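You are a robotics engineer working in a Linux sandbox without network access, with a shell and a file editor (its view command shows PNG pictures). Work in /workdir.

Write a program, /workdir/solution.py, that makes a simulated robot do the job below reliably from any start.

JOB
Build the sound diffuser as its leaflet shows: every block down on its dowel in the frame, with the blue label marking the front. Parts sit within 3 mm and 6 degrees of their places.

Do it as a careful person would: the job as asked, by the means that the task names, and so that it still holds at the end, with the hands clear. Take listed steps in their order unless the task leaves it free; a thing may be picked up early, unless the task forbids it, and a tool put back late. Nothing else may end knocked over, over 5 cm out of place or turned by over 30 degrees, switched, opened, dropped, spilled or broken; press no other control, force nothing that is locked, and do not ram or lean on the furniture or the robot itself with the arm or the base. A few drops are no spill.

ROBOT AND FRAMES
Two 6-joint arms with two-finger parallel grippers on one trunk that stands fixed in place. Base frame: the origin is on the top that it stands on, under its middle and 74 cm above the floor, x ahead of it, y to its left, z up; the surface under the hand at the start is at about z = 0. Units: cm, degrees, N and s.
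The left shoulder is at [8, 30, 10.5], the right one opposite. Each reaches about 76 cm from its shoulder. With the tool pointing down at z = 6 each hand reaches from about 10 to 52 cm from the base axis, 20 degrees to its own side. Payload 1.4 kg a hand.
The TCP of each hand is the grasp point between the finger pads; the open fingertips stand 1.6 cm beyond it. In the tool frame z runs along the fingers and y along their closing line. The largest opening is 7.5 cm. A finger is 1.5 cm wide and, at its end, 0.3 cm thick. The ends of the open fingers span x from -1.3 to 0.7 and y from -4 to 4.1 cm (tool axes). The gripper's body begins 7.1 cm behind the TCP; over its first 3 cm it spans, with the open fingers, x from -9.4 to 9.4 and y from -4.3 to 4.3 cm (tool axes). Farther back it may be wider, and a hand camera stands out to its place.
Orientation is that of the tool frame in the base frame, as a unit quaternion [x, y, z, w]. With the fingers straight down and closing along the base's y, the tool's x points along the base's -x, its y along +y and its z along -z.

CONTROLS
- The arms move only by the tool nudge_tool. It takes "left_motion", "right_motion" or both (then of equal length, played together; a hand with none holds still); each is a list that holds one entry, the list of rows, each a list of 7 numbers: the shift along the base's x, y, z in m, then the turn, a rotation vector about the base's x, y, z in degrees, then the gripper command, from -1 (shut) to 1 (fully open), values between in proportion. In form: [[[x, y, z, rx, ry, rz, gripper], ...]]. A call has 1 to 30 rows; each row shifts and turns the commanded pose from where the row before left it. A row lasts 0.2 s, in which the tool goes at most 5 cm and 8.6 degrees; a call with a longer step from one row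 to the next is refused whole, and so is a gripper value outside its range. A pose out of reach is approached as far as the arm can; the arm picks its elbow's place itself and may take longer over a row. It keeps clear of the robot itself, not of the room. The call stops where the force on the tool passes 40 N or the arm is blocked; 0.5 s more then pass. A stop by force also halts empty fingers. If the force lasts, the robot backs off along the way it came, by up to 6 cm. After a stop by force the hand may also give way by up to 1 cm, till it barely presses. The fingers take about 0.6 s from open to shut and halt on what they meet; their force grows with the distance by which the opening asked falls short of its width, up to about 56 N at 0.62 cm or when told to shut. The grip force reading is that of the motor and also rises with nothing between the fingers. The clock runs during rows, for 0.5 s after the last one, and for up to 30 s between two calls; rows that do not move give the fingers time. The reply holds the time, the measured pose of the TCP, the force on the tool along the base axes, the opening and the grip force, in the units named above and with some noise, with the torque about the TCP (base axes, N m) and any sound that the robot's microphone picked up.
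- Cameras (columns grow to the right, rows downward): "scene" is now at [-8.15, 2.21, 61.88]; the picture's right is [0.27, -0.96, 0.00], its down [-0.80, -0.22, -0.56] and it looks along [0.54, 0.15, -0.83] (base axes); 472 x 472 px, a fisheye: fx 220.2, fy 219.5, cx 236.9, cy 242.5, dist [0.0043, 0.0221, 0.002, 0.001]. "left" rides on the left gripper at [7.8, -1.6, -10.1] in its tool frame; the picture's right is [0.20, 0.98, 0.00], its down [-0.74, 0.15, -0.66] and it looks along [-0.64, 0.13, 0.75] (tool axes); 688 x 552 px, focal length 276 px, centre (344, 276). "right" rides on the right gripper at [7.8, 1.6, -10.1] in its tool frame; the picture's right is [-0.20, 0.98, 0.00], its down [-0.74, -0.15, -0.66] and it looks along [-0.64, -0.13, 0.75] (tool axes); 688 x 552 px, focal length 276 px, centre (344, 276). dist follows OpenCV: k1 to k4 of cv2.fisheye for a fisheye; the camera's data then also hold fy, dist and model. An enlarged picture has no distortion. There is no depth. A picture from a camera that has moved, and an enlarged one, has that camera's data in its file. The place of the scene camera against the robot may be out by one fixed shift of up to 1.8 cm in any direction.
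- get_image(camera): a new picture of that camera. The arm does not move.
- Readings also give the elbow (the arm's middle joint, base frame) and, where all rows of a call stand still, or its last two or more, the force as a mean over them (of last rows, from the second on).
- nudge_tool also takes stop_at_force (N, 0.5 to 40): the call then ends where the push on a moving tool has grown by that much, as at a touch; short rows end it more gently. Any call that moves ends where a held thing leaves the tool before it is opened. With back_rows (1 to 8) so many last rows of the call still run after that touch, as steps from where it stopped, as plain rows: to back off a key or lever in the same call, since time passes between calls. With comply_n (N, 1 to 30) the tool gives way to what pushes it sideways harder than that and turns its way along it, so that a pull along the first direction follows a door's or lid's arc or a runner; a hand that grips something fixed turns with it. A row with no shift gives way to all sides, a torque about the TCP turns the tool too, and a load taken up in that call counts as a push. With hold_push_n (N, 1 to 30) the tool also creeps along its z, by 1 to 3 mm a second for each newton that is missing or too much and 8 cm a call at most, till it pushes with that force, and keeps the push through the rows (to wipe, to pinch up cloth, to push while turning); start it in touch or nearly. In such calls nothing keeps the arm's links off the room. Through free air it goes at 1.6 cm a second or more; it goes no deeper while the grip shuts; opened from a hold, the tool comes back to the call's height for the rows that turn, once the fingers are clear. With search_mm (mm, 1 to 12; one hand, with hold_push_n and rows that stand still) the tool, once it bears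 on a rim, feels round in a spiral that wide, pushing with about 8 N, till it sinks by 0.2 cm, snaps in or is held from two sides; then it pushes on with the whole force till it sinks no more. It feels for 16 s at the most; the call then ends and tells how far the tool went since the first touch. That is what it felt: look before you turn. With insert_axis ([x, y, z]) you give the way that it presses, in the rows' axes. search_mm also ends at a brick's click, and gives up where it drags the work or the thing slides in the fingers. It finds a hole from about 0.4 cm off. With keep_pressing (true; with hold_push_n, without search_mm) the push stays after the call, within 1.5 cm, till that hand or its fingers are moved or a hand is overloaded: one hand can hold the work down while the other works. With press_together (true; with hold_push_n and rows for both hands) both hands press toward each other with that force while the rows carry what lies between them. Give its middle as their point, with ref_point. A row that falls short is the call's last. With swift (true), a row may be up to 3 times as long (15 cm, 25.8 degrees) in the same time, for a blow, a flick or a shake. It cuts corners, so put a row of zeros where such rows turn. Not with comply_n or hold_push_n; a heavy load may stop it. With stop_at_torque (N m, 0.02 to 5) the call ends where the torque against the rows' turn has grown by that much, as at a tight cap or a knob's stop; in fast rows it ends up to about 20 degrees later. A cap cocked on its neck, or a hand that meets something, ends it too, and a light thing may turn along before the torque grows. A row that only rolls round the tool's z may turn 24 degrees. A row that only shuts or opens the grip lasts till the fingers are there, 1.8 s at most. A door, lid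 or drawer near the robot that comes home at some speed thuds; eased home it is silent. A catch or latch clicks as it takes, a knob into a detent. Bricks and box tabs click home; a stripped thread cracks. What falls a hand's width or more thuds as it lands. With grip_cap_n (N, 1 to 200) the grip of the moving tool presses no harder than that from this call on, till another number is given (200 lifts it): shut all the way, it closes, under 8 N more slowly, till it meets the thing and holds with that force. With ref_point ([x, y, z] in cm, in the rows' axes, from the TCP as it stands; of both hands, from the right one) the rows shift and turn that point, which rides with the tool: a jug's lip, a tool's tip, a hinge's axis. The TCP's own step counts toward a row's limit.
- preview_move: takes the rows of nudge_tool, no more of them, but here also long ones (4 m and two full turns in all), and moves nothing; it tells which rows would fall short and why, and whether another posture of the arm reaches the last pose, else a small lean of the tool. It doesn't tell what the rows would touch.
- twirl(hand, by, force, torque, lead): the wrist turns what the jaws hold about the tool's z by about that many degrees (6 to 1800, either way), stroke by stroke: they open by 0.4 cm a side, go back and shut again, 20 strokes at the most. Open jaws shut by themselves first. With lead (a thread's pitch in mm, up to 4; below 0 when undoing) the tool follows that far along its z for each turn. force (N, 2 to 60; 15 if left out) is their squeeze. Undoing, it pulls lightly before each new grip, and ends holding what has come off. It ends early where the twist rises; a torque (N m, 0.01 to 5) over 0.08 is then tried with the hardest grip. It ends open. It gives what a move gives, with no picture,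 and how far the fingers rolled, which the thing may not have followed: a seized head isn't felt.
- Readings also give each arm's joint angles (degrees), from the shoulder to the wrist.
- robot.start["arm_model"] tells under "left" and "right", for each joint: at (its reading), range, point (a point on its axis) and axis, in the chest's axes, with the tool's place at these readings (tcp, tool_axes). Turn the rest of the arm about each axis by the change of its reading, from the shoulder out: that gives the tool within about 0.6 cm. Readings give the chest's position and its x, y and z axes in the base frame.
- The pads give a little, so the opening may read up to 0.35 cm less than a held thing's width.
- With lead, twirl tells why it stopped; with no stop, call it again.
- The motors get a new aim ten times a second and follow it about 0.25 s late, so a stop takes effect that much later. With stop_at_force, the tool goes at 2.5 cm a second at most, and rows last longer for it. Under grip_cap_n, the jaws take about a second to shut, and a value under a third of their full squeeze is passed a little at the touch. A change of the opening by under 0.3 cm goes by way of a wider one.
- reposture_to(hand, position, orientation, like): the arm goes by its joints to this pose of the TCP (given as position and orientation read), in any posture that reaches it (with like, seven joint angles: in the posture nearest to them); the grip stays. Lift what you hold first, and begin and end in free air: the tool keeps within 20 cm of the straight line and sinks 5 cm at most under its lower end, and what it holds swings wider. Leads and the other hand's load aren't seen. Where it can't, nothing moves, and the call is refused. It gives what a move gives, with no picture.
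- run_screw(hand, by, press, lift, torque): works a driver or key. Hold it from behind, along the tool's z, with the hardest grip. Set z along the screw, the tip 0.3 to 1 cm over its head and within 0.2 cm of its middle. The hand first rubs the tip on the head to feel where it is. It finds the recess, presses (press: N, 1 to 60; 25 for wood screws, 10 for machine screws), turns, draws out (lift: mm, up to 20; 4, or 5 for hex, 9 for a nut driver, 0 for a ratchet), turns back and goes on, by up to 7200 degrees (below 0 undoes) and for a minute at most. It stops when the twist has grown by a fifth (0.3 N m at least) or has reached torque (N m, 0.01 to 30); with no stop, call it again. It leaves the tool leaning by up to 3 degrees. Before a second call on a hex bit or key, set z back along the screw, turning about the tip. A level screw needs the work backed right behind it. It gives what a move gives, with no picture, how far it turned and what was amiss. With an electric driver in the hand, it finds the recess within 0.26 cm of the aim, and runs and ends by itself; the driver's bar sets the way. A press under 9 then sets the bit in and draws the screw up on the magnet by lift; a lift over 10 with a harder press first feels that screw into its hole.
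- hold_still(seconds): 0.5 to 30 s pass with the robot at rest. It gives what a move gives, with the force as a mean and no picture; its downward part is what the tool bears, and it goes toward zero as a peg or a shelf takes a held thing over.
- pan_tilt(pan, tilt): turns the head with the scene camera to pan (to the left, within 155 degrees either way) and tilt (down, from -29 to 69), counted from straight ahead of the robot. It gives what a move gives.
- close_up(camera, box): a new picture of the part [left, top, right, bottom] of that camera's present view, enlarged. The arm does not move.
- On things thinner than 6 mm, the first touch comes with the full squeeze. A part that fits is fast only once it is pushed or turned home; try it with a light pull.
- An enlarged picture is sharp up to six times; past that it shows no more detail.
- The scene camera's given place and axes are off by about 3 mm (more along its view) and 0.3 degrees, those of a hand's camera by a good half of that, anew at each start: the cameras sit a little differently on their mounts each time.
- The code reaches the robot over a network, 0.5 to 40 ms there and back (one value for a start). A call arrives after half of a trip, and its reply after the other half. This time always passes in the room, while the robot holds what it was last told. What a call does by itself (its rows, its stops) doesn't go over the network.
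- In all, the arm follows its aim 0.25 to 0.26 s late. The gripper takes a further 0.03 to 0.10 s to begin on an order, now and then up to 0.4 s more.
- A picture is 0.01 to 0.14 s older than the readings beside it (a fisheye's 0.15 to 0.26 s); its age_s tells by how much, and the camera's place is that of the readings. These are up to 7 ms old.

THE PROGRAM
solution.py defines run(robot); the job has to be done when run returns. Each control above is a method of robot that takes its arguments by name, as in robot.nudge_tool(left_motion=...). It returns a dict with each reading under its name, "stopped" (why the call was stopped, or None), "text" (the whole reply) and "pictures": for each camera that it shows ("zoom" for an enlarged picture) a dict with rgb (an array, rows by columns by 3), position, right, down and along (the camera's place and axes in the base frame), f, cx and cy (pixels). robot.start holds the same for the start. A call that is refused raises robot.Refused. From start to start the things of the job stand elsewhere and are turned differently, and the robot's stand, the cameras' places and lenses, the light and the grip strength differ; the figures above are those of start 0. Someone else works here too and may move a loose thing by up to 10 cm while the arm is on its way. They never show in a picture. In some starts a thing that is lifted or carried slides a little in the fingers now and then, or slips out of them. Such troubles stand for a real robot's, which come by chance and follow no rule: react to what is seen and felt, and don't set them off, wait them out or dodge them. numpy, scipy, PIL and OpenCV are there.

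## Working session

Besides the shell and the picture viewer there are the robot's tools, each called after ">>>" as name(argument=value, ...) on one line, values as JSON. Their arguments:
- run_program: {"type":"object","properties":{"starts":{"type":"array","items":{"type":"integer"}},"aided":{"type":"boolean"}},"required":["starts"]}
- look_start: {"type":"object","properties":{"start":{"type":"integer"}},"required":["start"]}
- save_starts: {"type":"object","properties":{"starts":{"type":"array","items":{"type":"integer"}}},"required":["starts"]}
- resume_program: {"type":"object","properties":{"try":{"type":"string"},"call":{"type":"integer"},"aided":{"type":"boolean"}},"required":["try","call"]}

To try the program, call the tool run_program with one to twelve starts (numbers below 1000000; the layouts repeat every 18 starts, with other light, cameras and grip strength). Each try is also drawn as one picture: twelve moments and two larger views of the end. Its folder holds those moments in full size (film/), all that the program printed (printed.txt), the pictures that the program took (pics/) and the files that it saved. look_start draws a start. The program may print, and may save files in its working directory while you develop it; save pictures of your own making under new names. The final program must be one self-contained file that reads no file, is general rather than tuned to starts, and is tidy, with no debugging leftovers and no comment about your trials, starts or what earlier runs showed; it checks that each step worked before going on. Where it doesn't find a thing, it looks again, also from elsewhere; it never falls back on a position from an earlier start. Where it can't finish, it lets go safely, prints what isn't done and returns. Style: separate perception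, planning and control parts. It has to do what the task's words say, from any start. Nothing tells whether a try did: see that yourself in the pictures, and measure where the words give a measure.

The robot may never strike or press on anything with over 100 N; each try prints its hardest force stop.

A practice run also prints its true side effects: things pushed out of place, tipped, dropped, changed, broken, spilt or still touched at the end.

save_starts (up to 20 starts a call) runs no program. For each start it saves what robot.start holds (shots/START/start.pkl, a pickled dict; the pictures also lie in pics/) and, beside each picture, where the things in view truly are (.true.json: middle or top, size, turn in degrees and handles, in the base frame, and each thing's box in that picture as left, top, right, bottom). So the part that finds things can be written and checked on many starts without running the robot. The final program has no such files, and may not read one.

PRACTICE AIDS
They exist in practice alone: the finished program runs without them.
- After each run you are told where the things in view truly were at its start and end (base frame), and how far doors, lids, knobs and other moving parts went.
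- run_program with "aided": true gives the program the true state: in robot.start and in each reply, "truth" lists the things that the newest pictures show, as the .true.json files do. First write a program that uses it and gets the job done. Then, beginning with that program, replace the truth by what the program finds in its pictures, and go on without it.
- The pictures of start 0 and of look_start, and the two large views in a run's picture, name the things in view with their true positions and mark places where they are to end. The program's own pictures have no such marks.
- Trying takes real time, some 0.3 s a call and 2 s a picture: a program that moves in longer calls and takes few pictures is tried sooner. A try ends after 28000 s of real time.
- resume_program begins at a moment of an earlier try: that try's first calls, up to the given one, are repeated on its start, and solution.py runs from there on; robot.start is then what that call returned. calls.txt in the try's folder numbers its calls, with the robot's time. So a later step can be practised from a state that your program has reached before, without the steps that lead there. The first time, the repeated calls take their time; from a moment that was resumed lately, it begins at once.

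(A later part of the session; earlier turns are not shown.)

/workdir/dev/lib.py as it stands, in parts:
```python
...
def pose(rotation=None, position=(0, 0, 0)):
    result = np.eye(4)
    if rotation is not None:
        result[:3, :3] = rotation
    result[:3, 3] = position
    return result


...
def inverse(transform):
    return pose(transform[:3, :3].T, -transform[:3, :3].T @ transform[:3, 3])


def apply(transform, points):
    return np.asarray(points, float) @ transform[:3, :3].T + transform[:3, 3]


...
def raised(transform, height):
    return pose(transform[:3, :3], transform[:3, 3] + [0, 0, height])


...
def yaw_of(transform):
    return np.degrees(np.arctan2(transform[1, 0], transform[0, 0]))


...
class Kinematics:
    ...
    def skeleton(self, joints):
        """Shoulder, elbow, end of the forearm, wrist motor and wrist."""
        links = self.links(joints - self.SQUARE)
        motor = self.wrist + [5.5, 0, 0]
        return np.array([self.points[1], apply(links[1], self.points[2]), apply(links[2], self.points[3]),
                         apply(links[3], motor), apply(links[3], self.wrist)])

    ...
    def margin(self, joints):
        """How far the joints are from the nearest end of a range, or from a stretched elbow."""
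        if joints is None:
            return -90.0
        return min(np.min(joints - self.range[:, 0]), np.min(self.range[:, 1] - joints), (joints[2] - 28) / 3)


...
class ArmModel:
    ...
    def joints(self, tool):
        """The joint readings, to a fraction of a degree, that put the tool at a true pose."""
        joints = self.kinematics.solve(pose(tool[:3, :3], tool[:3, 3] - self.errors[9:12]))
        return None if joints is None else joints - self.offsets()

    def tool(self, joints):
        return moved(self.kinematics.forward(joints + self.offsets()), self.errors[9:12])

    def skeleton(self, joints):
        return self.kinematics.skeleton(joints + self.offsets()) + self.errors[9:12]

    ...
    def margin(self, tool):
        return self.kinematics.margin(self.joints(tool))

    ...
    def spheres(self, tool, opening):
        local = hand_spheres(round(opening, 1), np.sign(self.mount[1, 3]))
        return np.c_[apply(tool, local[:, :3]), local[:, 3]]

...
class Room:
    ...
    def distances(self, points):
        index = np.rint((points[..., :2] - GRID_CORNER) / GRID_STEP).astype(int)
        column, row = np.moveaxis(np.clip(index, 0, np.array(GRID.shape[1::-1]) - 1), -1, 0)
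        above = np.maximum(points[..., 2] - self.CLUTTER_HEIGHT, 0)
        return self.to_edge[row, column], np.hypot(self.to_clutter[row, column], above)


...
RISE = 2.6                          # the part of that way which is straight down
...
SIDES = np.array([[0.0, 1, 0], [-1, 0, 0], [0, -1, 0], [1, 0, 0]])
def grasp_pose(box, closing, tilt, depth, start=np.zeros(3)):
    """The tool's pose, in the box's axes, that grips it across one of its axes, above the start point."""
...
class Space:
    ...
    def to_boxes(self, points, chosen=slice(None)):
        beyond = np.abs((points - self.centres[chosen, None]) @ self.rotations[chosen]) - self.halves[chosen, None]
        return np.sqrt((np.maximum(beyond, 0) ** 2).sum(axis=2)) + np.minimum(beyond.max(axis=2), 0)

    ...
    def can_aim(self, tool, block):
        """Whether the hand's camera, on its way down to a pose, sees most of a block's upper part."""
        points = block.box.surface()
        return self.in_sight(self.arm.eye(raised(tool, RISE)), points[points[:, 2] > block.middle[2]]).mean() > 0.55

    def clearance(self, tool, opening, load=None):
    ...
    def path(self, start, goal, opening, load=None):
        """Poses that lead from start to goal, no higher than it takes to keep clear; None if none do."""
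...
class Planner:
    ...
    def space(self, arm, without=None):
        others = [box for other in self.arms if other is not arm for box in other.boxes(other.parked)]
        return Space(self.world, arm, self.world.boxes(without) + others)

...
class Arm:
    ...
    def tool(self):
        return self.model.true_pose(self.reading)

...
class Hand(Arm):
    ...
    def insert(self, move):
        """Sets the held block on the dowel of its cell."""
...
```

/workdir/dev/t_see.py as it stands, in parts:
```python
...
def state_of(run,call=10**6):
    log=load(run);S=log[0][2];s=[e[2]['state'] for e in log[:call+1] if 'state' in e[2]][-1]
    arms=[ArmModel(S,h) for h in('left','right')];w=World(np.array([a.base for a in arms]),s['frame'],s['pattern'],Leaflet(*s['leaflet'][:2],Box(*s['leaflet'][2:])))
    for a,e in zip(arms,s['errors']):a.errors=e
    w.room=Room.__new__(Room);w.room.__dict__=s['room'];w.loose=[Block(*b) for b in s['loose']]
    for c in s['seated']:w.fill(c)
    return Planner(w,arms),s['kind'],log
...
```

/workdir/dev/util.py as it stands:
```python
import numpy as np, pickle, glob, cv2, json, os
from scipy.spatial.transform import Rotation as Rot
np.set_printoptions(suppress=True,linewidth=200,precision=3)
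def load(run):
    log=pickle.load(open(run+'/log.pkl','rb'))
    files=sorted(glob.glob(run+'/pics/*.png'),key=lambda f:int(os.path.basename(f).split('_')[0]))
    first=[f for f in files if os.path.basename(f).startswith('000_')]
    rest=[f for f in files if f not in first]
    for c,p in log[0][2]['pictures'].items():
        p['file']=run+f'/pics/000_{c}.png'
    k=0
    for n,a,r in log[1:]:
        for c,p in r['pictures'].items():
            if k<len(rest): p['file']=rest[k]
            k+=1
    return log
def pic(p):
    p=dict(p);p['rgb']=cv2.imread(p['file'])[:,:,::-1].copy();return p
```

>>> run_program(starts=[138,125,111,113,114,117,119,122,128,133,143,156])

```text
start 138: the program ran to its end; ended at 1356 s after 1042 calls; force stops 0; side effects: none; picture: runs/018_start138/film.png
truly, at the start (base frame, cm): diffuser frame middle [42.9, 8.6, 1.3], turned -89.0 degrees; diffuser block middle [52.3, 28.5, 3.4], turned -93.0 degrees; diffuser block middle [39.9, -6.9, 4.4], turned -95.0 degrees; diffuser block middle [49.6, -6.6, 2.4], turned -78.0 degrees; diffuser block middle [14.1, -4.2, 4.4], turned -68.0 degrees; diffuser block middle [41.0, -13.4, 2.4], turned -72.0 degrees; diffuser block middle [22.5, 0.1, 4.4], turned -57.0 degrees; diffuser block middle [40.8, -19.6, 1.4], turned -97.0 degrees; diffuser block middle [45.8, 26.3, 3.4], turned -95.0 degrees; diffuser block middle [35.0, 37.6, 1.4], turned -73.0 degrees; diffuser block middle [17.0, 26.0, 4.4], turned -134.0 degrees; diffuser block middle [50.9, 38.4, 2.4], turned -113.0 degrees; diffuser block middle [26.4, 28.5, 3.4], turned -99.0 degrees; diffuser block middle [18.7, -18.0, 1.4], turned -178.0 degrees; diffuser block middle [34.0, 30.5, 3.4],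 turned -107.0 degrees; diffuser block middle [32.9, -26.4, 1.4], turned -76.0 degrees
truly, at the end (base frame, cm): diffuser frame middle [42.9, 8.6, 1.3], turned -89.0 degrees; diffuser block middle [41.1, 0.8, 4.6], turned -89.0 degrees; diffuser block middle [37.0, 16.2, 2.6], turned 91.0 degrees; diffuser block middle [44.8, 12.5, 5.6], turned -88.0 degrees; diffuser block middle [48.7, 4.9, 3.6], turned 2.0 degrees; diffuser block middle [48.7, 8.7, 5.6], turned 2.0 degrees; diffuser block middle [37.2, 0.8, 3.6], turned 91.0 degrees; diffuser block middle [37.2, 4.6, 5.6], turned 2.0 degrees; diffuser block middle [44.8, 8.7, 2.6], turned -179.0 degrees; diffuser block middle [48.6, 16.4, 4.6], turned -89.0 degrees; diffuser block middle [48.6, 12.5, 2.6], turned -179.0 degrees; diffuser block middle [48.8, 1.0, 5.6], turned 92.0 degrees; diffuser block middle [40.9, 12.4, 3.6], turned -180.0 degrees; diffuser block middle [37.0, 12.4, 4.6], turned -89.0 degrees; diffuser block middle [44.9, 1.0, 2.6], turned -178.0 degrees; diffuser block middle [44.9, 4.8, 4.6], turned -88.0 degrees
The diffuser is complete.

start 125: the program ran to its end; ended at 1408 s after 1037 calls; force stops 0; side effects: none; picture: runs/018_start125/film.png
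truly, at the start (base frame, cm): diffuser frame middle [32.9, 1.5, 1.3], turned -170.0 degrees; diffuser block middle [47.0, 19.1, 3.4], turned -134.0 degrees; diffuser block middle [38.1, 33.4, 1.4], turned -143.0 degrees; diffuser block middle [38.2, -13.3, 4.4], turned -92.0 degrees; diffuser block middle [48.0, -14.5, 2.4], turned -81.0 degrees; diffuser block middle [21.0, -25.3, 4.4], turned -106.0 degrees; diffuser block middle [43.2, -25.6, 2.4], turned 151.0 degrees; diffuser block middle [15.0, -11.0, 4.4], turned -99.0 degrees; diffuser block middle [32.1, -20.4, 1.4], turned -119.0 degrees; diffuser block middle [30.6, 16.9, 3.4], turned -102.0 degrees; diffuser block middle [40.7, 25.8, 1.4], turned 154.0 degrees; diffuser block middle [24.8, 19.3, 4.4], turned -89.0 degrees; diffuser block middle [50.2, 27.7, 2.4], turned 63.0 degrees; diffuser block middle [15.2, 11.8, 3.4], turned -66.0 degrees; diffuser block middle [13.8, -27.3, 1.4], turned -91.0 degrees; diffuser block middle [31.8, 23.5, 3.4], turned -98.0 degrees
truly, at the end (base frame, cm): diffuser frame middle [32.9, 1.5, 1.3], turned -170.0 degrees; diffuser block middle [29.4, -1.0, 4.6], turned -168.0 degrees; diffuser block middle [28.8, 2.8, 2.6], turned -169.0 degrees; diffuser block middle [37.0, 0.3, 5.6], turned -170.0 degrees; diffuser block middle [36.4, 4.0, 3.6], turned -169.0 degrees; diffuser block middle [33.9, -4.2, 5.6], turned -80.0 degrees; diffuser block middle [31.9, 7.2, 3.6], turned -79.0 degrees; diffuser block middle [26.3, -5.6, 5.6], turned -80.0 degrees; diffuser block middle [25.6, -1.7, 2.6], turned -170.0 degrees; diffuser block middle [32.6, 3.4, 4.6], turned -169.0 degrees; diffuser block middle [33.2, -0.4, 2.6], turned 10.0 degrees; diffuser block middle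 [28.1, 6.5, 5.6], turned -170.0 degrees; diffuser block middle [40.8, 0.9, 3.6], turned 11.0 degrees; diffuser block middle [25.0, 2.1, 4.6], turned -78.0 degrees; diffuser block middle [39.5, 8.6, 2.6], turned -79.0 degrees; diffuser block middle [35.6, 7.9, 4.6], turned -80.0 degrees
Looking again: the block is not where it was.
The diffuser is complete.

start 111: the program ran to its end; ended at 1332 s after 1030 calls; force stops 0; side effects: none; picture: runs/018_start111/film.png
truly, at the start (base frame, cm): diffuser frame middle [40.1, 9.9, 1.3], turned 166.0 degrees; diffuser block middle [48.4, 25.5, 3.4], turned -174.0 degrees; diffuser block middle [39.0, -7.8, 4.4], turned -90.0 degrees; diffuser block middle [48.9, -6.9, 2.4], turned 150.0 degrees; diffuser block middle [24.3, -16.2, 4.4], turned -72.0 degrees; diffuser block middle [39.4, -17.9, 2.4], turned -62.0 degrees; diffuser block middle [24.6, -9.5, 4.4], turned -96.0 degrees; diffuser block middle [30.9, -15.7, 1.4], turned -108.0 degrees; diffuser block middle [32.5, 27.5, 3.4], turned -71.0 degrees; diffuser block middle [35.9, 34.2, 1.4], turned 154.0 degrees; diffuser block middle [16.2, 17.2, 4.4], turned 76.0 degrees; diffuser block middle [53.2, 32.3, 2.4], turned -57.0 degrees; diffuser block middle [21.0, 32.6, 3.4], turned -85.0 degrees; diffuser block middle [15.7, -18.9, 1.4], turned -99.0 degrees; diffuser block middle [26.9, 34.4, 3.4], turned -77.0 degrees; diffuser block middle [25.5, -25.0, 1.4], turned -97.0 degrees
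truly, at the end (base frame, cm): diffuser frame middle [40.1, 9.9, 1.3], turned 166.0 degrees; diffuser block middle [35.9, 9.0, 4.6], turned 167.0 degrees; diffuser block middle [32.1, 9.9, 2.6], turned 167.0 degrees; diffuser block middle [43.4, 7.1, 5.6], turned -13.0 degrees; diffuser block middle [47.1, 6.2, 3.6], turned 166.0 degrees; diffuser block middle [48.0, 9.9, 5.6], turned -13.0 degrees; diffuser block middle [34.9, 5.2, 3.6], turned -14.0 degrees; diffuser block middle [37.8, 16.5, 5.6], turned -14.0 degrees; diffuser block middle [49.0, 13.7, 2.6], turned -104.0 degrees; diffuser block middle [33.1, 13.7, 4.6], turned -105.0 degrees; diffuser block middle [42.5, 3.4, 2.6], turned -14.0 degrees; diffuser block middle [38.7, 4.4, 5.6], turned 76.0 degrees; diffuser block middle [34.0, 17.4, 3.6], turned -104.0 degrees; diffuser block middle [45.3, 14.6, 4.6], turned 166.0 degrees; diffuser block middle [36.8, 12.8, 2.6], turned 166.0 degrees; diffuser block middle [40.5, 11.8, 4.6], turned -104.0 degrees
The diffuser is complete.

start 113: the program ran to its end; ended at 1688 s after 1341 calls; force stops 0; side effects: none; picture: runs/018_start113/film.png
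truly, at the start (base frame, cm): diffuser frame middle [42.4, 8.8, 1.3], turned -96.0 degrees; diffuser block middle [46.7, 26.0, 3.4], turned -5.0 degrees; diffuser block middle [31.1, 45.1, 1.4], turned -124.0 degrees; diffuser block middle [40.4, -7.8, 4.4], turned -82.0 degrees; diffuser block middle [50.0, -7.2, 2.4], turned -102.0 degrees; diffuser block middle [15.2, -2.9, 4.4], turned -71.0 degrees; diffuser block middle [45.7, -15.8, 2.4], turned -86.0 degrees; diffuser block middle [27.1, -1.2, 4.4], turned -84.0 degrees; diffuser block middle [22.5, -10.2, 1.4], turned -143.0 degrees; diffuser block middle [31.2, 26.7, 3.4], turned -69.0 degrees; diffuser block middle [38.1, 28.8, 1.4], turned -94.0 degrees; diffuser block middle [13.0, 16.0, 4.4], turned -88.0 degrees; diffuser block middle [46.9, 37.5, 2.4], turned -135.0 degrees; diffuser block middle [19.4, 24.8, 3.4], turned -105.0 degrees; diffuser block middle [13.3, -16.3, 1.4], turned -71.0 degrees; diffuser block middle [25.2, 32.3, 3.4], turned -91.0 degrees
truly, at the end (base frame, cm): diffuser frame middle [42.4, 8.9, 1.3], turned -96.0 degrees; diffuser block middle [39.7, 1.4, 4.6], turned -6.0 degrees; diffuser block middle [44.3, 8.6, 2.6], turned 174.0 degrees; diffuser block middle [47.3, 0.6, 5.6], turned -98.0 degrees; diffuser block middle [47.7, 4.4, 3.6], turned 83.0 degrees; diffuser block middle [41.3, 16.7, 5.6], turned -6.0 degrees; diffuser block middle [35.8, 1.9, 3.6], turned 84.0 degrees; diffuser block middle [36.2, 5.7, 5.6], turned -5.0 degrees; diffuser block middle [40.0, 5.2, 2.6], turned -97.0 degrees; diffuser block middle [37.0, 13.3, 4.6], turned -96.0 degrees; diffuser block middle [48.6, 12.1, 2.6], turned -96.0 degrees; diffuser block middle [44.8, 12.5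, 5.6], turned -96.0 degrees; diffuser block middle [36.6, 9.5, 3.6], turned 175.0 degrees; diffuser block middle [43.9, 4.9, 4.6], turned -7.0 degrees; diffuser block middle [43.4, 1.0, 2.6], turned -7.0 degrees; diffuser block middle [49.0, 15.9, 4.6], turned 175.0 degrees
Looking again: the block is not where it was.
Looking again: the block does not go down onto its dowel.
The diffuser is complete.

start 114: the program ran to its end; ended at 1268 s after 984 calls; force stops 0; side effects: none; picture: runs/018_start114/film.png
truly, at the start (base frame, cm): diffuser frame middle [38.9, 38.3, 1.3], turned -82.0 degrees; diffuser block middle [50.2, 55.2, 3.4], turned -103.0 degrees; diffuser block middle [13.3, 59.2, 1.4], turned -63.0 degrees; diffuser block middle [39.7, 21.8, 4.4], turned -80.0 degrees; diffuser block middle [49.8, 22.1, 2.4], turned -65.0 degrees; diffuser block middle [21.2, 14.1, 4.4], turned -71.0 degrees; diffuser block middle [39.8, 11.8, 2.4], turned -93.0 degrees; diffuser block middle [29.6, 17.1, 1.4], turned -106.0 degrees; diffuser block middle [21.3, 53.1, 3.4], turned -91.0 degrees; diffuser block middle [31.9, 61.6, 1.4], turned -34.0 degrees; diffuser block middle [13.6, 47.8, 4.4], turned -32.0 degrees; diffuser block middle [47.6, 62.6, 2.4], turned -91.0 degrees; diffuser block middle [24.3, 59.2, 3.4], turned -63.0 degrees; diffuser block middle [24.9, 3.4, 1.4], turned -104.0 degrees; diffuser block middle [30.9, 68.3, 3.4], turned 118.0 degrees; diffuser block middle [34.7, 4.0, 1.4], turned -109.0 degrees
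truly, at the end (base frame, cm): diffuser frame middle [38.9, 38.3, 1.3], turned -82.0 degrees; diffuser block middle [37.0, 38.0, 4.6], turned -81.0 degrees; diffuser block middle [37.5, 34.2, 2.6], turned -172.0 degrees; diffuser block middle [44.7, 39.1, 5.6], turned -83.0 degrees; diffuser block middle [39.8, 46.2, 3.6], turned 8.0 degrees; diffuser block middle [33.7, 33.7, 5.6], turned 8.0 degrees; diffuser block middle [33.2, 37.5, 3.6], turned 8.0 degrees; diffuser block middle [40.3, 42.4, 5.6], turned -173.0 degrees; diffuser block middle [41.8, 31.0, 2.6], turned -171.0 degrees; diffuser block middle [38.0, 30.4, 4.6], turned -172.0 degrees; diffuser block middle [32.1, 45.2, 2.6], turned 8.0 degrees; diffuser block middle [36.0, 45.7, 5.6], turned -172.0 degrees; diffuser block middle [36.5, 41.9, 3.6], turned -83.0 degrees; diffuser block middle [41.3, 34.7, 4.6], turned -81.0 degrees; diffuser block middle [44.1, 42.9, 2.6], turned 7.0 degrees; diffuser block middle [43.6, 46.7, 4.6], turned 98.0 degrees
The diffuser is complete.

start 117: the program ran to its end; ended at 1322 s after 1036 calls; force stops 0; side effects: none; picture: runs/018_start117/film.png
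truly, at the start (base frame, cm): diffuser frame middle [41.5, 14.4, 1.3], turned -94.0 degrees; diffuser block middle [51.7, 30.3, 3.4], turned 105.0 degrees; diffuser block middle [38.4, -1.5, 4.4], turned 77.0 degrees; diffuser block middle [48.5, -1.3, 2.4], turned -91.0 degrees; diffuser block middle [22.9, -8.5, 4.4], turned -99.0 degrees; diffuser block middle [40.8, -8.7, 2.4], turned -102.0 degrees; diffuser block middle [24.0, 1.6, 4.4], turned -61.0 degrees; diffuser block middle [39.5, -15.4, 1.4], turned -83.0 degrees; diffuser block middle [30.9, 32.4, 3.4], turned -136.0 degrees; diffuser block middle [26.8, 39.8, 1.4], turned -112.0 degrees; diffuser block middle [23.4, 26.1, 4.4], turned -116.0 degrees; diffuser block middle [52.4, 40.4, 2.4], turned -78.0 degrees; diffuser block middle [19.0, -19.3, 1.4], turned -64.0 degrees; diffuser block middle [33.7, 39.4, 3.4], turned -84.0 degrees; diffuser block middle [33.2, -14.9, 1.4], turned -118.0 degrees; diffuser block middle [47.2, -13.3, 3.4], turned -124.0 degrees
truly, at the end (base frame, cm): diffuser frame middle [41.5, 14.4, 1.3], turned -94.0 degrees; diffuser block middle [36.0, 18.6, 4.6], turned 86.0 degrees; diffuser block middle [39.3, 10.7, 2.6], turned 86.0 degrees; diffuser block middle [46.8, 6.3, 5.6], turned 86.0 degrees; diffuser block middle [47.0, 10.2, 3.6], turned -4.0 degrees; diffuser block middle [40.2, 22.2, 5.6], turned -4.0 degrees; diffuser block middle [39.8, 18.4, 3.6], turned -4.0 degrees; diffuser block middle [47.3, 14.0, 5.6], turned -3.0 degrees; diffuser block middle [36.3, 22.5, 2.6], turned -94.0 degrees; diffuser block middle [43.1, 10.5, 4.6], turned 176.0 degrees; diffuser block middle [43.4, 14.3, 2.6], turned -93.0 degrees; diffuser block middle [43.7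, 18.1, 5.6], turned 175.0 degrees; diffuser block middle [44.0, 21.9, 3.6], turned -94.0 degrees; diffuser block middle [39.0, 6.8, 4.6], turned 176.0 degrees; diffuser block middle [47.6, 17.9, 2.6], turned -4.0 degrees; diffuser block middle [47.8, 21.7, 4.6], turned 176.0 degrees
Looking again: the block is not where it was.
The diffuser is complete.

start 119: the program ran to its end; ended at 1308 s after 1035 calls; force stops 0; side effects: none; picture: runs/018_start119/film.png
truly, at the start (base frame, cm): diffuser frame middle [33.8, 8.3, 1.3], turned -9.0 degrees; diffuser block middle [50.6, 22.2, 3.4], turned -98.0 degrees; diffuser block middle [33.1, 38.3, 1.4], turned 113.0 degrees; diffuser block middle [41.7, -8.7, 4.4], turned -107.0 degrees; diffuser block middle [49.1, -10.3, 2.4], turned -100.0 degrees; diffuser block middle [16.5, -10.1, 4.4], turned -51.0 degrees; diffuser block middle [40.8, -21.0, 2.4], turned 24.0 degrees; diffuser block middle [17.3, 1.4, 4.4], turned -91.0 degrees; diffuser block middle [32.4, -16.1, 1.4], turned -120.0 degrees; diffuser block middle [28.9, 28.1, 3.4], turned -92.0 degrees; diffuser block middle [42.9, 32.5, 1.4], turned -83.0 degrees; diffuser block middle [17.3, 25.3, 4.4], turned -83.0 degrees; diffuser block middle [50.5, 29.6, 2.4], turned -121.0 degrees; diffuser block middle [15.0, 32.8, 3.4], turned -56.0 degrees; diffuser block middle [21.9, -16.9, 1.4], turned -137.0 degrees; diffuser block middle [26.5, 34.5, 3.4], turned -89.0 degrees
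truly, at the end (base frame, cm): diffuser frame middle [33.8, 8.3, 1.3], turned -9.0 degrees; diffuser block middle [27.1, 15.3, 4.6], turned 171.0 degrees; diffuser block middle [41.7, 9.0, 2.6], turned 172.0 degrees; diffuser block middle [30.3, 10.8, 5.6], turned -98.0 degrees; diffuser block middle [29.6, 7.0, 3.6], turned -99.0 degrees; diffuser block middle [34.7, 14.1, 5.6], turned 80.0 degrees; diffuser block middle [32.9, 2.6, 3.6], turned 81.0 degrees; diffuser block middle [36.7, 2.0, 5.6], turned -99.0 degrees; diffuser block middle [37.3, 5.8, 2.6], turned -98.0 degrees; diffuser block middle [29.1, 3.2, 4.6], turned -99.0 degrees; diffuser block middle [30.9, 14.7, 2.6], turned 82.0 degrees; diffuser block middle [25.9, 7.6, 5.6], turned -99.0 degrees; diffuser block middle [40.5, 1.4, 3.6], turned 170.0 degrees; diffuser block middle [33.4, 6.4, 4.6], turned -8.0 degrees; diffuser block middle [25.2, 3.8, 2.6], turned -99.0 degrees; diffuser block middle [37.9, 9.6, 4.6], turned 85.0 degrees
The diffuser is complete.

start 122: the program ran to its end; ended at 1328 s after 1011 calls; force stops 0; side effects: none; picture: runs/018_start122/film.png
truly, at the start (base frame, cm): diffuser frame middle [34.6, 3.7, 1.3], turned -98.0 degrees; diffuser block middle [52.8, 20.5, 3.4], turned -87.0 degrees; diffuser block middle [21.5, 33.6, 1.4], turned -28.0 degrees; diffuser block middle [38.7, -12.8, 4.4], turned -77.0 degrees; diffuser block middle [45.5, -13.9, 2.4], turned -83.0 degrees; diffuser block middle [17.1, -14.8, 4.4], turned -96.0 degrees; diffuser block middle [39.9, -25.0, 2.4], turned 135.0 degrees; diffuser block middle [15.4, -4.4, 4.4], turned -73.0 degrees; diffuser block middle [25.1, -14.4, 1.4], turned -87.0 degrees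; diffuser block middle [31.0, 23.1, 3.4], turned -64.0 degrees; diffuser block middle [40.1, 26.3, 1.4], turned -89.0 degrees; diffuser block middle [18.3, 16.0, 4.4], turned -81.0 degrees; diffuser block middle [50.6, 27.7, 2.4], turned -64.0 degrees; diffuser block middle [22.7, 22.4, 3.4], turned -118.0 degrees; diffuser block middle [14.1, -23.2, 1.4], turned -71.0 degrees; diffuser block middle [34.2, 30.2, 3.4], turned -77.0 degrees
truly, at the end (base frame, cm): diffuser frame middle [34.6, 3.7, 1.3], turned -98.0 degrees; diffuser block middle [32.7, 4.0, 4.6], turned -97.0 degrees; diffuser block middle [32.2, 0.2, 2.6], turned -97.0 degrees; diffuser block middle [37.1, 7.3, 5.6], turned -7.0 degrees; diffuser block middle [33.2, 7.8, 3.6], turned -7.0 degrees; diffuser block middle [33.8, 11.7, 5.6], turned -8.0 degrees; diffuser block middle [27.9, -3.1, 3.6], turned 172.0 degrees; diffuser block middle [39.3, -4.7, 5.6], turned -98.0 degrees; diffuser block middle [35.5, -4.2, 2.6], turned -98.0 degrees; diffuser block middle [41.4, 10.6, 4.6], turned -98.0 degrees; diffuser block middle [40.8, 6.8, 2.6], turned -97.0 degrees; diffuser block middle [28.4, 0.7, 5.6], turned 172.0 degrees; diffuser block middle [37.6, 11.1, 3.6], turned -8.0 degrees; diffuser block middle [29.4, 8.3, 4.6], turned 172.0 degrees; diffuser block middle [29.9, 12.2, 2.6], turned 82.0 degrees; diffuser block middle [36.0, -0.4, 4.6], turned -100.0 degrees
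The diffuser is complete.

start 128: the program ran to its end; ended at 1347 s after 1013 calls; force stops 0; side effects: none; picture: runs/018_start128/film.png
truly, at the start (base frame, cm): diffuser frame middle [36.4, 9.9, 1.3], turned -96.0 degrees; diffuser block middle [50.2, 28.6, 3.4], turned -115.0 degrees; diffuser block middle [25.6, 45.2, 1.4], turned -70.0 degrees; diffuser block middle [41.0, -7.8, 4.4], turned -66.0 degrees; diffuser block middle [47.8, -9.2, 2.4], turned -90.0 degrees; diffuser block middle [14.4, -10.6, 4.4], turned -126.0 degrees; diffuser block middle [38.2, -14.7, 2.4], turned -96.0 degrees; diffuser block middle [20.1, 0.6, 4.4], turned 88.0 degrees; diffuser block middle [25.7, -13.0, 1.4], turned -68.0 degrees; diffuser block middle [30.4, 26.1, 3.4], turned -100.0 degrees; diffuser block middle [35.3, 35.5, 1.4], turned 162.0 degrees; diffuser block middle [19.0, 16.8, 4.4], turned -76.0 degrees; diffuser block middle [48.2, 35.9, 2.4], turned 159.0 degrees; diffuser block middle [14.7, 32.3, 3.4], turned -65.0 degrees; diffuser block middle [18.8, -20.0, 1.4], turned -115.0 degrees; diffuser block middle [23.3, 36.0, 3.4], turned -68.0 degrees
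truly, at the end (base frame, cm): diffuser frame middle [36.4, 10.0, 1.3], turned -96.0 degrees; diffuser block middle [33.7, 2.5, 4.6], turned -95.0 degrees; diffuser block middle [34.0, 6.3, 2.6], turned 85.0 degrees; diffuser block middle [38.7, 13.6, 5.6], turned -5.0 degrees; diffuser block middle [34.8, 14.0, 3.6], turned -95.0 degrees; diffuser block middle [41.4, 1.7, 5.6], turned -5.0 degrees; diffuser block middle [29.8, 2.8, 3.6], turned -95.0 degrees; diffuser block middle [42.1, 9.4, 5.6], turned 175.0 degrees; diffuser block middle [38.3, 9.8, 2.6], turned -6.0 degrees; diffuser block middle [37.9, 5.9, 4.6], turned -95.0 degrees; diffuser block middle [42.5, 13.3, 2.6], turned 175.0 degrees; diffuser block middle [30.2, 6.7, 5.6], turned -96.0 degrees; diffuser block middle [41.8, 5.6, 3.6], turned 85.0 degrees; diffuser block middle [34.4, 10.2, 4.6], turned -6.0 degrees; diffuser block middle [31.3, 18.2, 2.6], turned 174.0 degrees; diffuser block middle [42.9, 17.0, 4.6], turned -5.0 degrees
The diffuser is complete.

start 133: the program ran to its end; ended at 1332 s after 1024 calls; force stops 0; side effects: none; picture: runs/018_start133/film.png
truly, at the start (base frame, cm): diffuser frame middle [38.1, 3.9, 1.3], turned -89.0 degrees; diffuser block middle [47.8, 19.2, 3.4], turned -57.0 degrees; diffuser block middle [38.4, -12.7, 4.4], turned -97.0 degrees; diffuser block middle [46.3, -17.1, 2.4], turned -87.0 degrees; diffuser block middle [20.2, -18.8, 4.4], turned -77.0 degrees; diffuser block middle [40.7, -24.4, 2.4], turned -83.0 degrees; diffuser block middle [17.3, -1.0, 4.4], turned -109.0 degrees; diffuser block middle [30.6, -19.1, 1.4], turned -94.0 degrees; diffuser block middle [20.8, 8.6, 3.4], turned 44.0 degrees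; diffuser block middle [36.7, 33.3, 1.4], turned -96.0 degrees; diffuser block middle [22.1, 19.2, 4.4], turned 98.0 degrees; diffuser block middle [47.1, 34.0, 2.4], turned -65.0 degrees; diffuser block middle [22.5, 27.7, 3.4], turned -101.0 degrees; diffuser block middle [21.5, -25.4, 1.4], turned -52.0 degrees; diffuser block middle [29.3, 21.5, 3.4], turned -87.0 degrees; diffuser block middle [31.0, -30.1, 1.4], turned -117.0 degrees
truly, at the end (base frame, cm): diffuser frame middle [38.1, 3.9, 1.3], turned -89.0 degrees; diffuser block middle [40.1, 0.0, 4.6], turned -87.0 degrees; diffuser block middle [32.3, 11.5, 2.6], turned 90.0 degrees; diffuser block middle [44.0, -3.7, 5.6], turned -180.0 degrees; diffuser block middle [36.2, 7.7, 3.6], turned -89.0 degrees; diffuser block middle [40.0, 7.8, 5.6], turned 1.0 degrees; diffuser block middle [44.0, 0.1, 3.6], turned -89.0 degrees; diffuser block middle [32.4, -0.1, 5.6], turned -89.0 degrees; diffuser block middle [43.9, 7.8, 2.6], turned -179.0 degrees; diffuser block middle [36.3, -3.8, 4.6], turned 0.0 degrees; diffuser block middle [40.0, 3.9, 2.6], turned -179.0 degrees; diffuser block middle [36.2, 11.6, 5.6], turned 90.0 degrees; diffuser block middle [32.3, 3.8, 3.6], turned -179.0 degrees; diffuser block middle [43.8, 11.6, 4.6], turned -178.0 degrees; diffuser block middle [40.1, -3.8, 2.6], turned 90.0 degrees; diffuser block middle [32.3, 7.7, 4.6], turned -89.0 degrees
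Looking again: the block is not where it was.
The diffuser is complete.

start 143: the program ran to its end; ended at 1054 s after 537 calls; force stops 0; side effects: none; picture: runs/018_start143/film.png
truly, at the start (base frame, cm): diffuser frame middle [32.9, 1.5, 1.3], turned -170.0 degrees; diffuser block middle [47.0, 19.1, 3.4], turned -134.0 degrees; diffuser block middle [38.1, 33.4, 1.4], turned -143.0 degrees; diffuser block middle [38.2, -13.3, 4.4], turned -92.0 degrees; diffuser block middle [48.0, -14.5, 2.4], turned -81.0 degrees; diffuser block middle [21.0, -25.3, 4.4], turned -106.0 degrees; diffuser block middle [43.2, -25.6, 2.4], turned 151.0 degrees; diffuser block middle [15.0, -11.0, 4.4], turned -99.0 degrees; diffuser block middle [32.1, -20.4, 1.4], turned -119.0 degrees; diffuser block middle [30.6, 16.9, 3.4], turned -102.0 degrees; diffuser block middle [40.7, 25.8, 1.4], turned 154.0 degrees; diffuser block middle [24.8, 19.3, 4.4], turned -89.0 degrees; diffuser block middle [50.2, 27.7, 2.4], turned 63.0 degrees; diffuser block middle [15.2, 11.8, 3.4], turned -66.0 degrees; diffuser block middle [13.8, -27.3, 1.4], turned -91.0 degrees; diffuser block middle [31.8, 23.5, 3.4], turned -98.0 degrees
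truly, at the end (base frame, cm): diffuser frame middle [32.9, 1.5, 1.3], turned -170.0 degrees; diffuser block middle [47.0, 19.1, 3.4], turned -134.0 degrees; diffuser block middle [28.7, 2.7, 2.6], turned -80.0 degrees; diffuser block middle [38.2, -13.3, 4.4], turned -92.0 degrees; diffuser block middle [48.0, -14.5, 2.4], turned -81.0 degrees; diffuser block middle [32.2, -33.0, 4.4], turned -91.0 degrees; diffuser block middle [43.2, -25.6, 2.4], turned 151.0 degrees; diffuser block middle [14.4, -7.1, 4.4], turned -119.0 degrees; diffuser block middle [25.6, -1.7, 2.6], turned -170.0 degrees; diffuser block middle [30.6, 16.9, 3.4], turned -102.0 degrees; diffuser block middle [33.2, -0.4, 2.6], turned 10.0 degrees; diffuser block middle [24.8, 19.3, 4.4], turned -89.0 degrees; diffuser block middle [50.2, 27.7, 2.4], turned 63.0 degrees; diffuser block middle [15.2, 11.8, 3.4], turned -66.0 degrees; diffuser block middle [6.4, -37.6, 1.4], turned -170.0 degrees; diffuser block middle [31.8, 23.5, 3.4], turned -98.0 degrees
Looking again: the right arm was stopped on its way.
Looking again: the right arm was stopped on its way.
Looking again: the right arm was stopped on its way.
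Looking again: the right arm was stopped on its way.
Looking again: the right arm was stopped on its way.
Looking again: the right arm was stopped on its way.
Looking again: the right arm was stopped on its way.
Looking again: the block is not where it was.
Looking again: the right arm was stopped on its way.
Looking again: the block is not where it was.
Looking again: the right arm was stopped on its way.
Looking again: the right arm was stopped on its way.
Looking again: the right arm was stopped on its way.
Looking again: the right arm was stopped on its way.
Looking again: the block is not where it was.
Looking again: the right arm was stopped on its way.
Looking again: the right arm was stopped on its way.
Looking again: the right arm was stopped on its way.
Looking again: the block is not where it was.
Looking again: the right arm was stopped on its way.
Looking again: the right arm was stopped on its way.
Looking again: the right arm was stopped on its way.
Not done: too many steps went wrong; 16 of the blocks are not in the frame.

start 156: the program ran to its end; ended at 1459 s after 1096 calls; force stops 0; side effects: none; picture: runs/018_start156/film.png
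truly, at the start (base frame, cm): diffuser frame middle [42.9, 8.6, 1.3], turned -89.0 degrees; diffuser block middle [52.3, 28.5, 3.4], turned -93.0 degrees; diffuser block middle [39.9, -6.9, 4.4], turned -95.0 degrees; diffuser block middle [49.6, -6.6, 2.4], turned -78.0 degrees; diffuser block middle [14.1, -4.2, 4.4], turned -68.0 degrees; diffuser block middle [41.0, -13.4, 2.4], turned -72.0 degrees; diffuser block middle [22.5, 0.1, 4.4], turned -57.0 degrees; diffuser block middle [40.8, -19.6, 1.4], turned -97.0 degrees; diffuser block middle [45.8, 26.3, 3.4], turned -95.0 degrees; diffuser block middle [35.0, 37.6, 1.4], turned -73.0 degrees; diffuser block middle [17.0, 26.0, 4.4], turned -134.0 degrees; diffuser block middle [50.9, 38.4, 2.4], turned -113.0 degrees; diffuser block middle [26.4, 28.5, 3.4], turned -99.0 degrees; diffuser block middle [18.7, -18.0, 1.4], turned -178.0 degrees; diffuser block middle [34.0, 30.5, 3.4], turned -107.0 degrees; diffuser block middle [32.9, -26.4, 1.4], turned -76.0 degrees
truly, at the end (base frame, cm): diffuser frame middle [42.9, 8.6, 1.3], turned -89.0 degrees; diffuser block middle [41.2, 0.8, 4.6], turned -88.0 degrees; diffuser block middle [37.0, 16.2, 2.6], turned 91.0 degrees; diffuser block middle [44.8, 12.5, 5.6], turned -89.0 degrees; diffuser block middle [40.9, 12.4, 3.6], turned 91.0 degrees; diffuser block middle [48.7, 8.7, 5.6], turned 1.0 degrees; diffuser block middle [48.8, 4.9, 3.6], turned -178.0 degrees; diffuser block middle [37.2, 4.7, 5.6], turned 2.0 degrees; diffuser block middle [44.8, 8.7, 2.6], turned -179.0 degrees; diffuser block middle [48.6, 16.4, 4.6], turned -89.0 degrees; diffuser block middle [48.7, 12.6, 2.6], turned -179.0 degrees; diffuser block middle [48.9, 1.0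, 5.6], turned -178.0 degrees; diffuser block middle [37.2, 0.8, 3.6], turned -178.0 degrees; diffuser block middle [37.0, 12.4, 4.6], turned -89.0 degrees; diffuser block middle [44.9, 0.9, 2.6], turned -179.0 degrees; diffuser block middle [44.9, 4.8, 4.6], turned -88.0 degrees
Looking again: the block is not where it was.
The diffuser is complete.
```

```bash
cd /workdir; awk '$1>=170' runs/018_start143/dev.txt | grep -E 'STEP|ODD|aim|lost' | sed 's/out of reach, approached as far as the arm can//' | cut -c1-150 | head -50; echo; grep -E 'STEP.*(Push|None)|ODD|lost' runs/018_start125/dev.txt | cut -c1-120
```

```text
197 STEP Move right black [ 20.19 -26.34   4.39] 0 None cost 1.5 tilt 8 z 8.1
199 aim 0.95 [ 0.27 -0.1  -0.02 -0.42  0.63  1.47]
220 STEP Move right black [ 14.06 -11.97   4.38] 0 None cost 1.0 tilt 8 z 8.1
223 aim 0.84 [ 0.11 -0.08  0.14 -0.2  -0.2  -0.07]
244 STEP Push right cream [ 12.91 -28.35   1.4 ] 0 0 cost 8.3 tilt 36 z 2.3
247 aim 0.51 [ 0.21 -0.24  0.33 -0.48 -0.01  0.74]
257 lost 0 [ 15.41 -32.68   1.4 ] 0.05 0.29 0.39
266 STEP Push right cream [ 13.03 -32.26   1.38] 0 0 cost 9.1 tilt 37 z 2.3
269 aim 0.7 [ 0.01 -0.41  0.28 -0.77  0.52  0.61]
280 STEP Move right cream [ 12.16 -37.19   1.38] 0 None cost 6.6 tilt 16 z 2.9
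282 ODD {'right hand ': "row 1 (row 1: the arm would meet the robot's body; short by 0.5 cm and 1.0 degrees)"}
289 STEP Move right cream [ 12.16 -37.19   1.38] 0 None cost 9.6 tilt 16 z 2.9
291 ODD {'right hand ': "row 1 (row 1: the arm would meet the robot's body; short by 0.5 cm and 1.0 degrees)"}
298 STEP Move right cream [ 12.16 -37.19   1.38] 0 None cost 12.6 tilt 16 z 2.9
300 ODD {'right hand ': "row 1 (row 1: the arm would meet the robot's body; short by 0.7 cm and 1.0 degrees)"}
307 STEP Push right cream [ 12.16 -37.19   1.38] 0 0 cost 6.9 tilt 21 z 2.4
309 ODD {'right hand ': "row 2 (row 2: the arm would meet the robot's body; short by 0.5 cm and 1.0 degrees)"}
316 STEP Push right cream [ 12.16 -37.19   1.38] 0 0 cost 7.3 tilt 35 z 2.3
318 ODD {'right hand ': "row 6 (row 6: the arm would meet the robot's body; short by 1.0 cm and 4.0 degrees)"}
325 STEP Push right cream [ 12.16 -37.19   1.38] 0 0 cost 8.4 tilt 21 z 2.4
327 ODD {'right hand ': "row 2 (row 2: the arm would meet the robot's body; short by 0.4 cm and 1.0 degrees)"}
335 STEP Push right cream [ 12.16 -37.19   1.38] 0 0 cost 8.8 tilt 35 z 2.3
337 ODD {'right hand ': "row 6 (row 6: the arm would meet the robot's body; short by 1.2 cm and 4.0 degrees)"}
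344 STEP Push right cream [ 12.16 -37.19   1.38] 0 0 cost 9.4 tilt 37 z 2.3
347 aim 0.1 [-0.6   1.01  0.16 -0.04 -0.04 -1.88]
362 STEP Push right cream [ 11.11 -36.51   1.4 ] 0 0 cost 7.9 tilt 45 z 2.1
364 ODD {'right hand ': "row 2 (row 2: the arm would meet the robot's body; short by 1.1 cm and 4.0 degrees)"}
366 ODD {'right hand ': "row 1 (row 1: the arm would meet the robot's body; short by 0.9 cm and 3.0 degrees)"}
371 STEP Push right cream [ 11.11 -36.51   1.4 ] 0 0 cost 8.1 tilt 33 z 2.4
374 aim 0.68 [-0.12 -0.16  0.27 -0.87  0.45  0.98]
385 STEP Move right cream [  8.61 -40.84   1.4 ] 0 None cost 5.5 tilt 8 z 2.9
388 aim 0.08 [-1.16 -0.04  0.07  0.61  0.55  5.08]
403 STEP Push right cream [  8.11 -39.05   1.41] 0 0 cost 7.0 tilt 39 z 2.2
405 ODD {'right hand ': "row 5 (row 5: the arm would meet the robot's body; short by 0.5 cm and 2.0 degrees)"}
407 ODD {'right hand ': "row 1 (row 1: the arm would meet the robot's body; short by 0.6 cm and 3.0 degrees)"}
412 STEP Push right cream [  8.11 -39.05   1.41] 0 0 cost 7.0 tilt 42 z 2.2
415 aim 0.56 [-0.3   0.14  0.23 -0.13  0.93  0.96]
417 ODD {'stopped': "stopped in row 8 (right hand): the arm was blocked (hand on the robot's body); the commanded pose is now the measured one", 'stop
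425 STEP Push right cream [  8.11 -39.05   1.41] 0 0 cost 7.2 tilt 35 z 2.3
428 aim 0.91 [0.13 0.53 0.31 0.17 0.95 0.22]
431 ODD {'right hand ': "row 9 (row 9: the arm would meet the robot's body; short by 0.3 cm and 0.0 degrees)"}
435 ODD {'right hand ': "row 1 (row 1: the arm would meet the robot's body; short by 0.5 cm and 2.0 degrees)"}
443 STEP Move right cream [  4.28 -42.26   1.41] 0 None cost 3.4 tilt 16 z 2.9
446 aim 0.0 [ 0.74  0.32 -0.07 -0.34  0.4   0.59]
461 STEP Push right cream [  7.84 -38.65   1.41] 0 0 cost 8.0 tilt 37 z 2.3
463 ODD {'right hand ': "row 9 (row 9: the arm would meet the robot's body; short by 0.8 cm and 3.0 degrees)"}
470 STEP Push right cream [  7.84 -38.65   1.41] 0 0 cost 9.5 tilt 36 z 2.3
473 aim 0.65 [-0.31 -0.19  0.26 -0.2   0.93  0.27]
478 ODD {'right hand ': "row 9 (row 9: the arm would meet the robot's body; short by 0.4 cm and 0.0 degrees)"}
486 STEP Move right cream [  3.15 -40.36   1.41] 0 None cost 2.7 tilt 8 z 2.1

174 STEP Move right black [ 21.81 -24.56   4.37] 0 None cost 1.5 tilt 8 z 8.1
196 STEP Move right black [ 15.72 -10.32   4.38] 0 None cost 1.1 tilt 8 z 8.1
219 STEP Push right cream [ 14.6  -26.53   1.39] 0 0 cost 8.5 tilt 36 z 2.3
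230 lost 0 [ 17.1  -30.86   1.39] 0.04 0.25 0.45
239 STEP Push right cream [ 14.66 -30.91   1.39] 0 0 cost 8.0 tilt 36 z 2.1
251 STEP Move right cream [ 17.16 -26.58   1.39] 0 None cost 9.1 tilt 24 z 2.9
266 STEP Move right cream [ 17.02 -26.54   1.37] 0 None cost 2.6 tilt 16 z 2.0
```

```bash
cd /workdir; cat > /tmp/t6.py <<'E'
import sys,glob;sys.path.insert(0,'dev')
from t_see import *
for run,call in(('runs/018_start143',244),('runs/018_start125',219)):
    P,kind,log=state_of(run,call);w=P.world;b=[b for b in w.loose if b.kind==0][0];L,R=P.arms
    print(run,b.middle,yaw_of(b.pose),L.base,R.base,L.kinematics.range.T,L.errors[:6],R.errors[:6])
    sp=P.space(L,b)
    for side in SIDES:
        for tilt in range(16,66,8):
            g=grasp_pose(b.box,side,tilt,.65);tool=b.pose@g
            if tool[1,2]>-.2:continue
            j=L.joints(tool)
            if j is None:print(tilt,None);continue
            h=L.spheres(tool,5.0);_,_,end,motor,_=L.skeleton(j);S=np.vstack([h,[[*motor,5],[*end,5.5]]]);D=sp.to_boxes(S[:,:3])-S[:,3];k=np.unravel_index(D.argmin(),D.shape)
            print(tilt,j,'margin',round(L.margin(tool),1),round(L.margin(raised(tool,RISE)),1),'clear',round(sp.clearance(tool,5),2),round(sp.clearance(raised(tool,RISE),5),2),round(D.min(),2),sp.centres[k[0]],apply(inverse(tool),S[k[1],:3]),'room',np.min(np.array(w.room.distances(S[:,:3]))-S[:,3],axis=1),'aim',sp.can_aim(tool,b))
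E
python3 /tmp/t6.py; python3 dev/show.py runs/018_start143 4 0.55 247 269 347 388
```

```text
runs/018_start143 [ 12.91 -28.35   1.4 ] -0.9785147820448548 [ 4.17 29.21  0.  ] [  6.12 -30.85   0.  ] [[-148.  -88.    2.  -88.    2. -118.]
 [ 173.  118.  175.   88.  178.  118.]] [ 1.19  0.4  -0.11 -2.89  2.02  1.46] [ 0.69  0.22  0.34  1.46  0.75 -3.75]
16 None
24 None
32 [ 79.18  54.96  47.89  48.12  82.38 -10.49] margin 6.6 4.2 clear -3.95 -3.38 -3.95 [ -0.9  -28.8   19.92] [-7.09 -4.9  -5.36] room [29.68 11.51] aim True
40 [ 78.69  45.68  68.2   29.17  80.87 -10.01] margin 13.4 12.0 clear -3.82 -2.82 -3.82 [ -0.9  -28.8   19.92] [-7.6 -4.9 -4.6] room [30.48 10.59] aim True
48 [78.2  40.04 82.62 12.45 79.39 -9.28] margin 18.2 17.2 clear -2.89 -2.34 -2.89 [ -0.9  -28.8   19.92] [-8.24 -4.9  -5.18] room [31.67  9.92] aim True
56 [77.7  36.78 94.01 -3.67 77.98 -8.29] margin 22.0 21.2 clear -2.28 -1.59 -2.28 [ -0.9  -28.8   19.92] [-9.4 -4.9 -5. ] room [33.27  9.9 ] aim True
64 [ 77.23  35.67 103.11 -19.7   76.71  -7.04] margin 25.0 24.4 clear -8.02 -0.97 -0.97 [  6.12 -30.85   6.5 ] [-3.3  -3.45 -1.8 ] room [34.46  9.9 ] aim True
runs/018_start125 [ 14.6  -26.53   1.39] -0.9385275727894646 [ 5.28 30.17  0.  ] [  7.37 -29.14   0.  ] [[-148.  -88.    2.  -88.    2. -118.]
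 [ 173.  118.  175.   88.  178.  118.]] [ 0.06 -0.27 -0.13 -2.28  2.08  0.42] [ 0.61  0.34 -0.07  1.66  0.98 -3.83]
16 None
24 None
32 [ 79.55  53.    53.03  45.15  81.94 -10.07] margin 8.3 6.3 clear -3.7 -3.17 -3.7 [  0.37 -27.09  20.  ] [-7.09 -4.9  -5.36] room [26.3  11.13] aim True
40 [79.02 44.57 71.62 27.11 80.33 -9.56] margin 14.5 13.2 clear -3.58 -2.58 -3.58 [  0.37 -27.09  20.  ] [-7.6 -4.9 -4.6] room [27.4 10.2] aim True
48 [78.48 39.24 85.41 10.71 78.74 -8.79] margin 19.1 18.1 clear -2.69 -2.13 -2.69 [  0.37 -27.09  20.  ] [-8.24 -4.9  -5.18] room [28.59  9.52] aim True
56 [77.95 36.17 96.47 -5.27 77.22 -7.74] margin 22.8 22.0 clear -2.07 -1.3 -2.07 [  0.37 -27.09  20.  ] [-9.4 -4.9 -5. ] room [29.79  9.5 ] aim True
64 [ 77.44  35.21 105.37 -21.27  75.86  -6.4 ] margin 25.8 25.2 clear -8.05 -0.69 -0.69 [  7.37 -29.14   6.5 ] [-4.72 -3.93 -2.72] room [30.98  9.5 ] aim True
```

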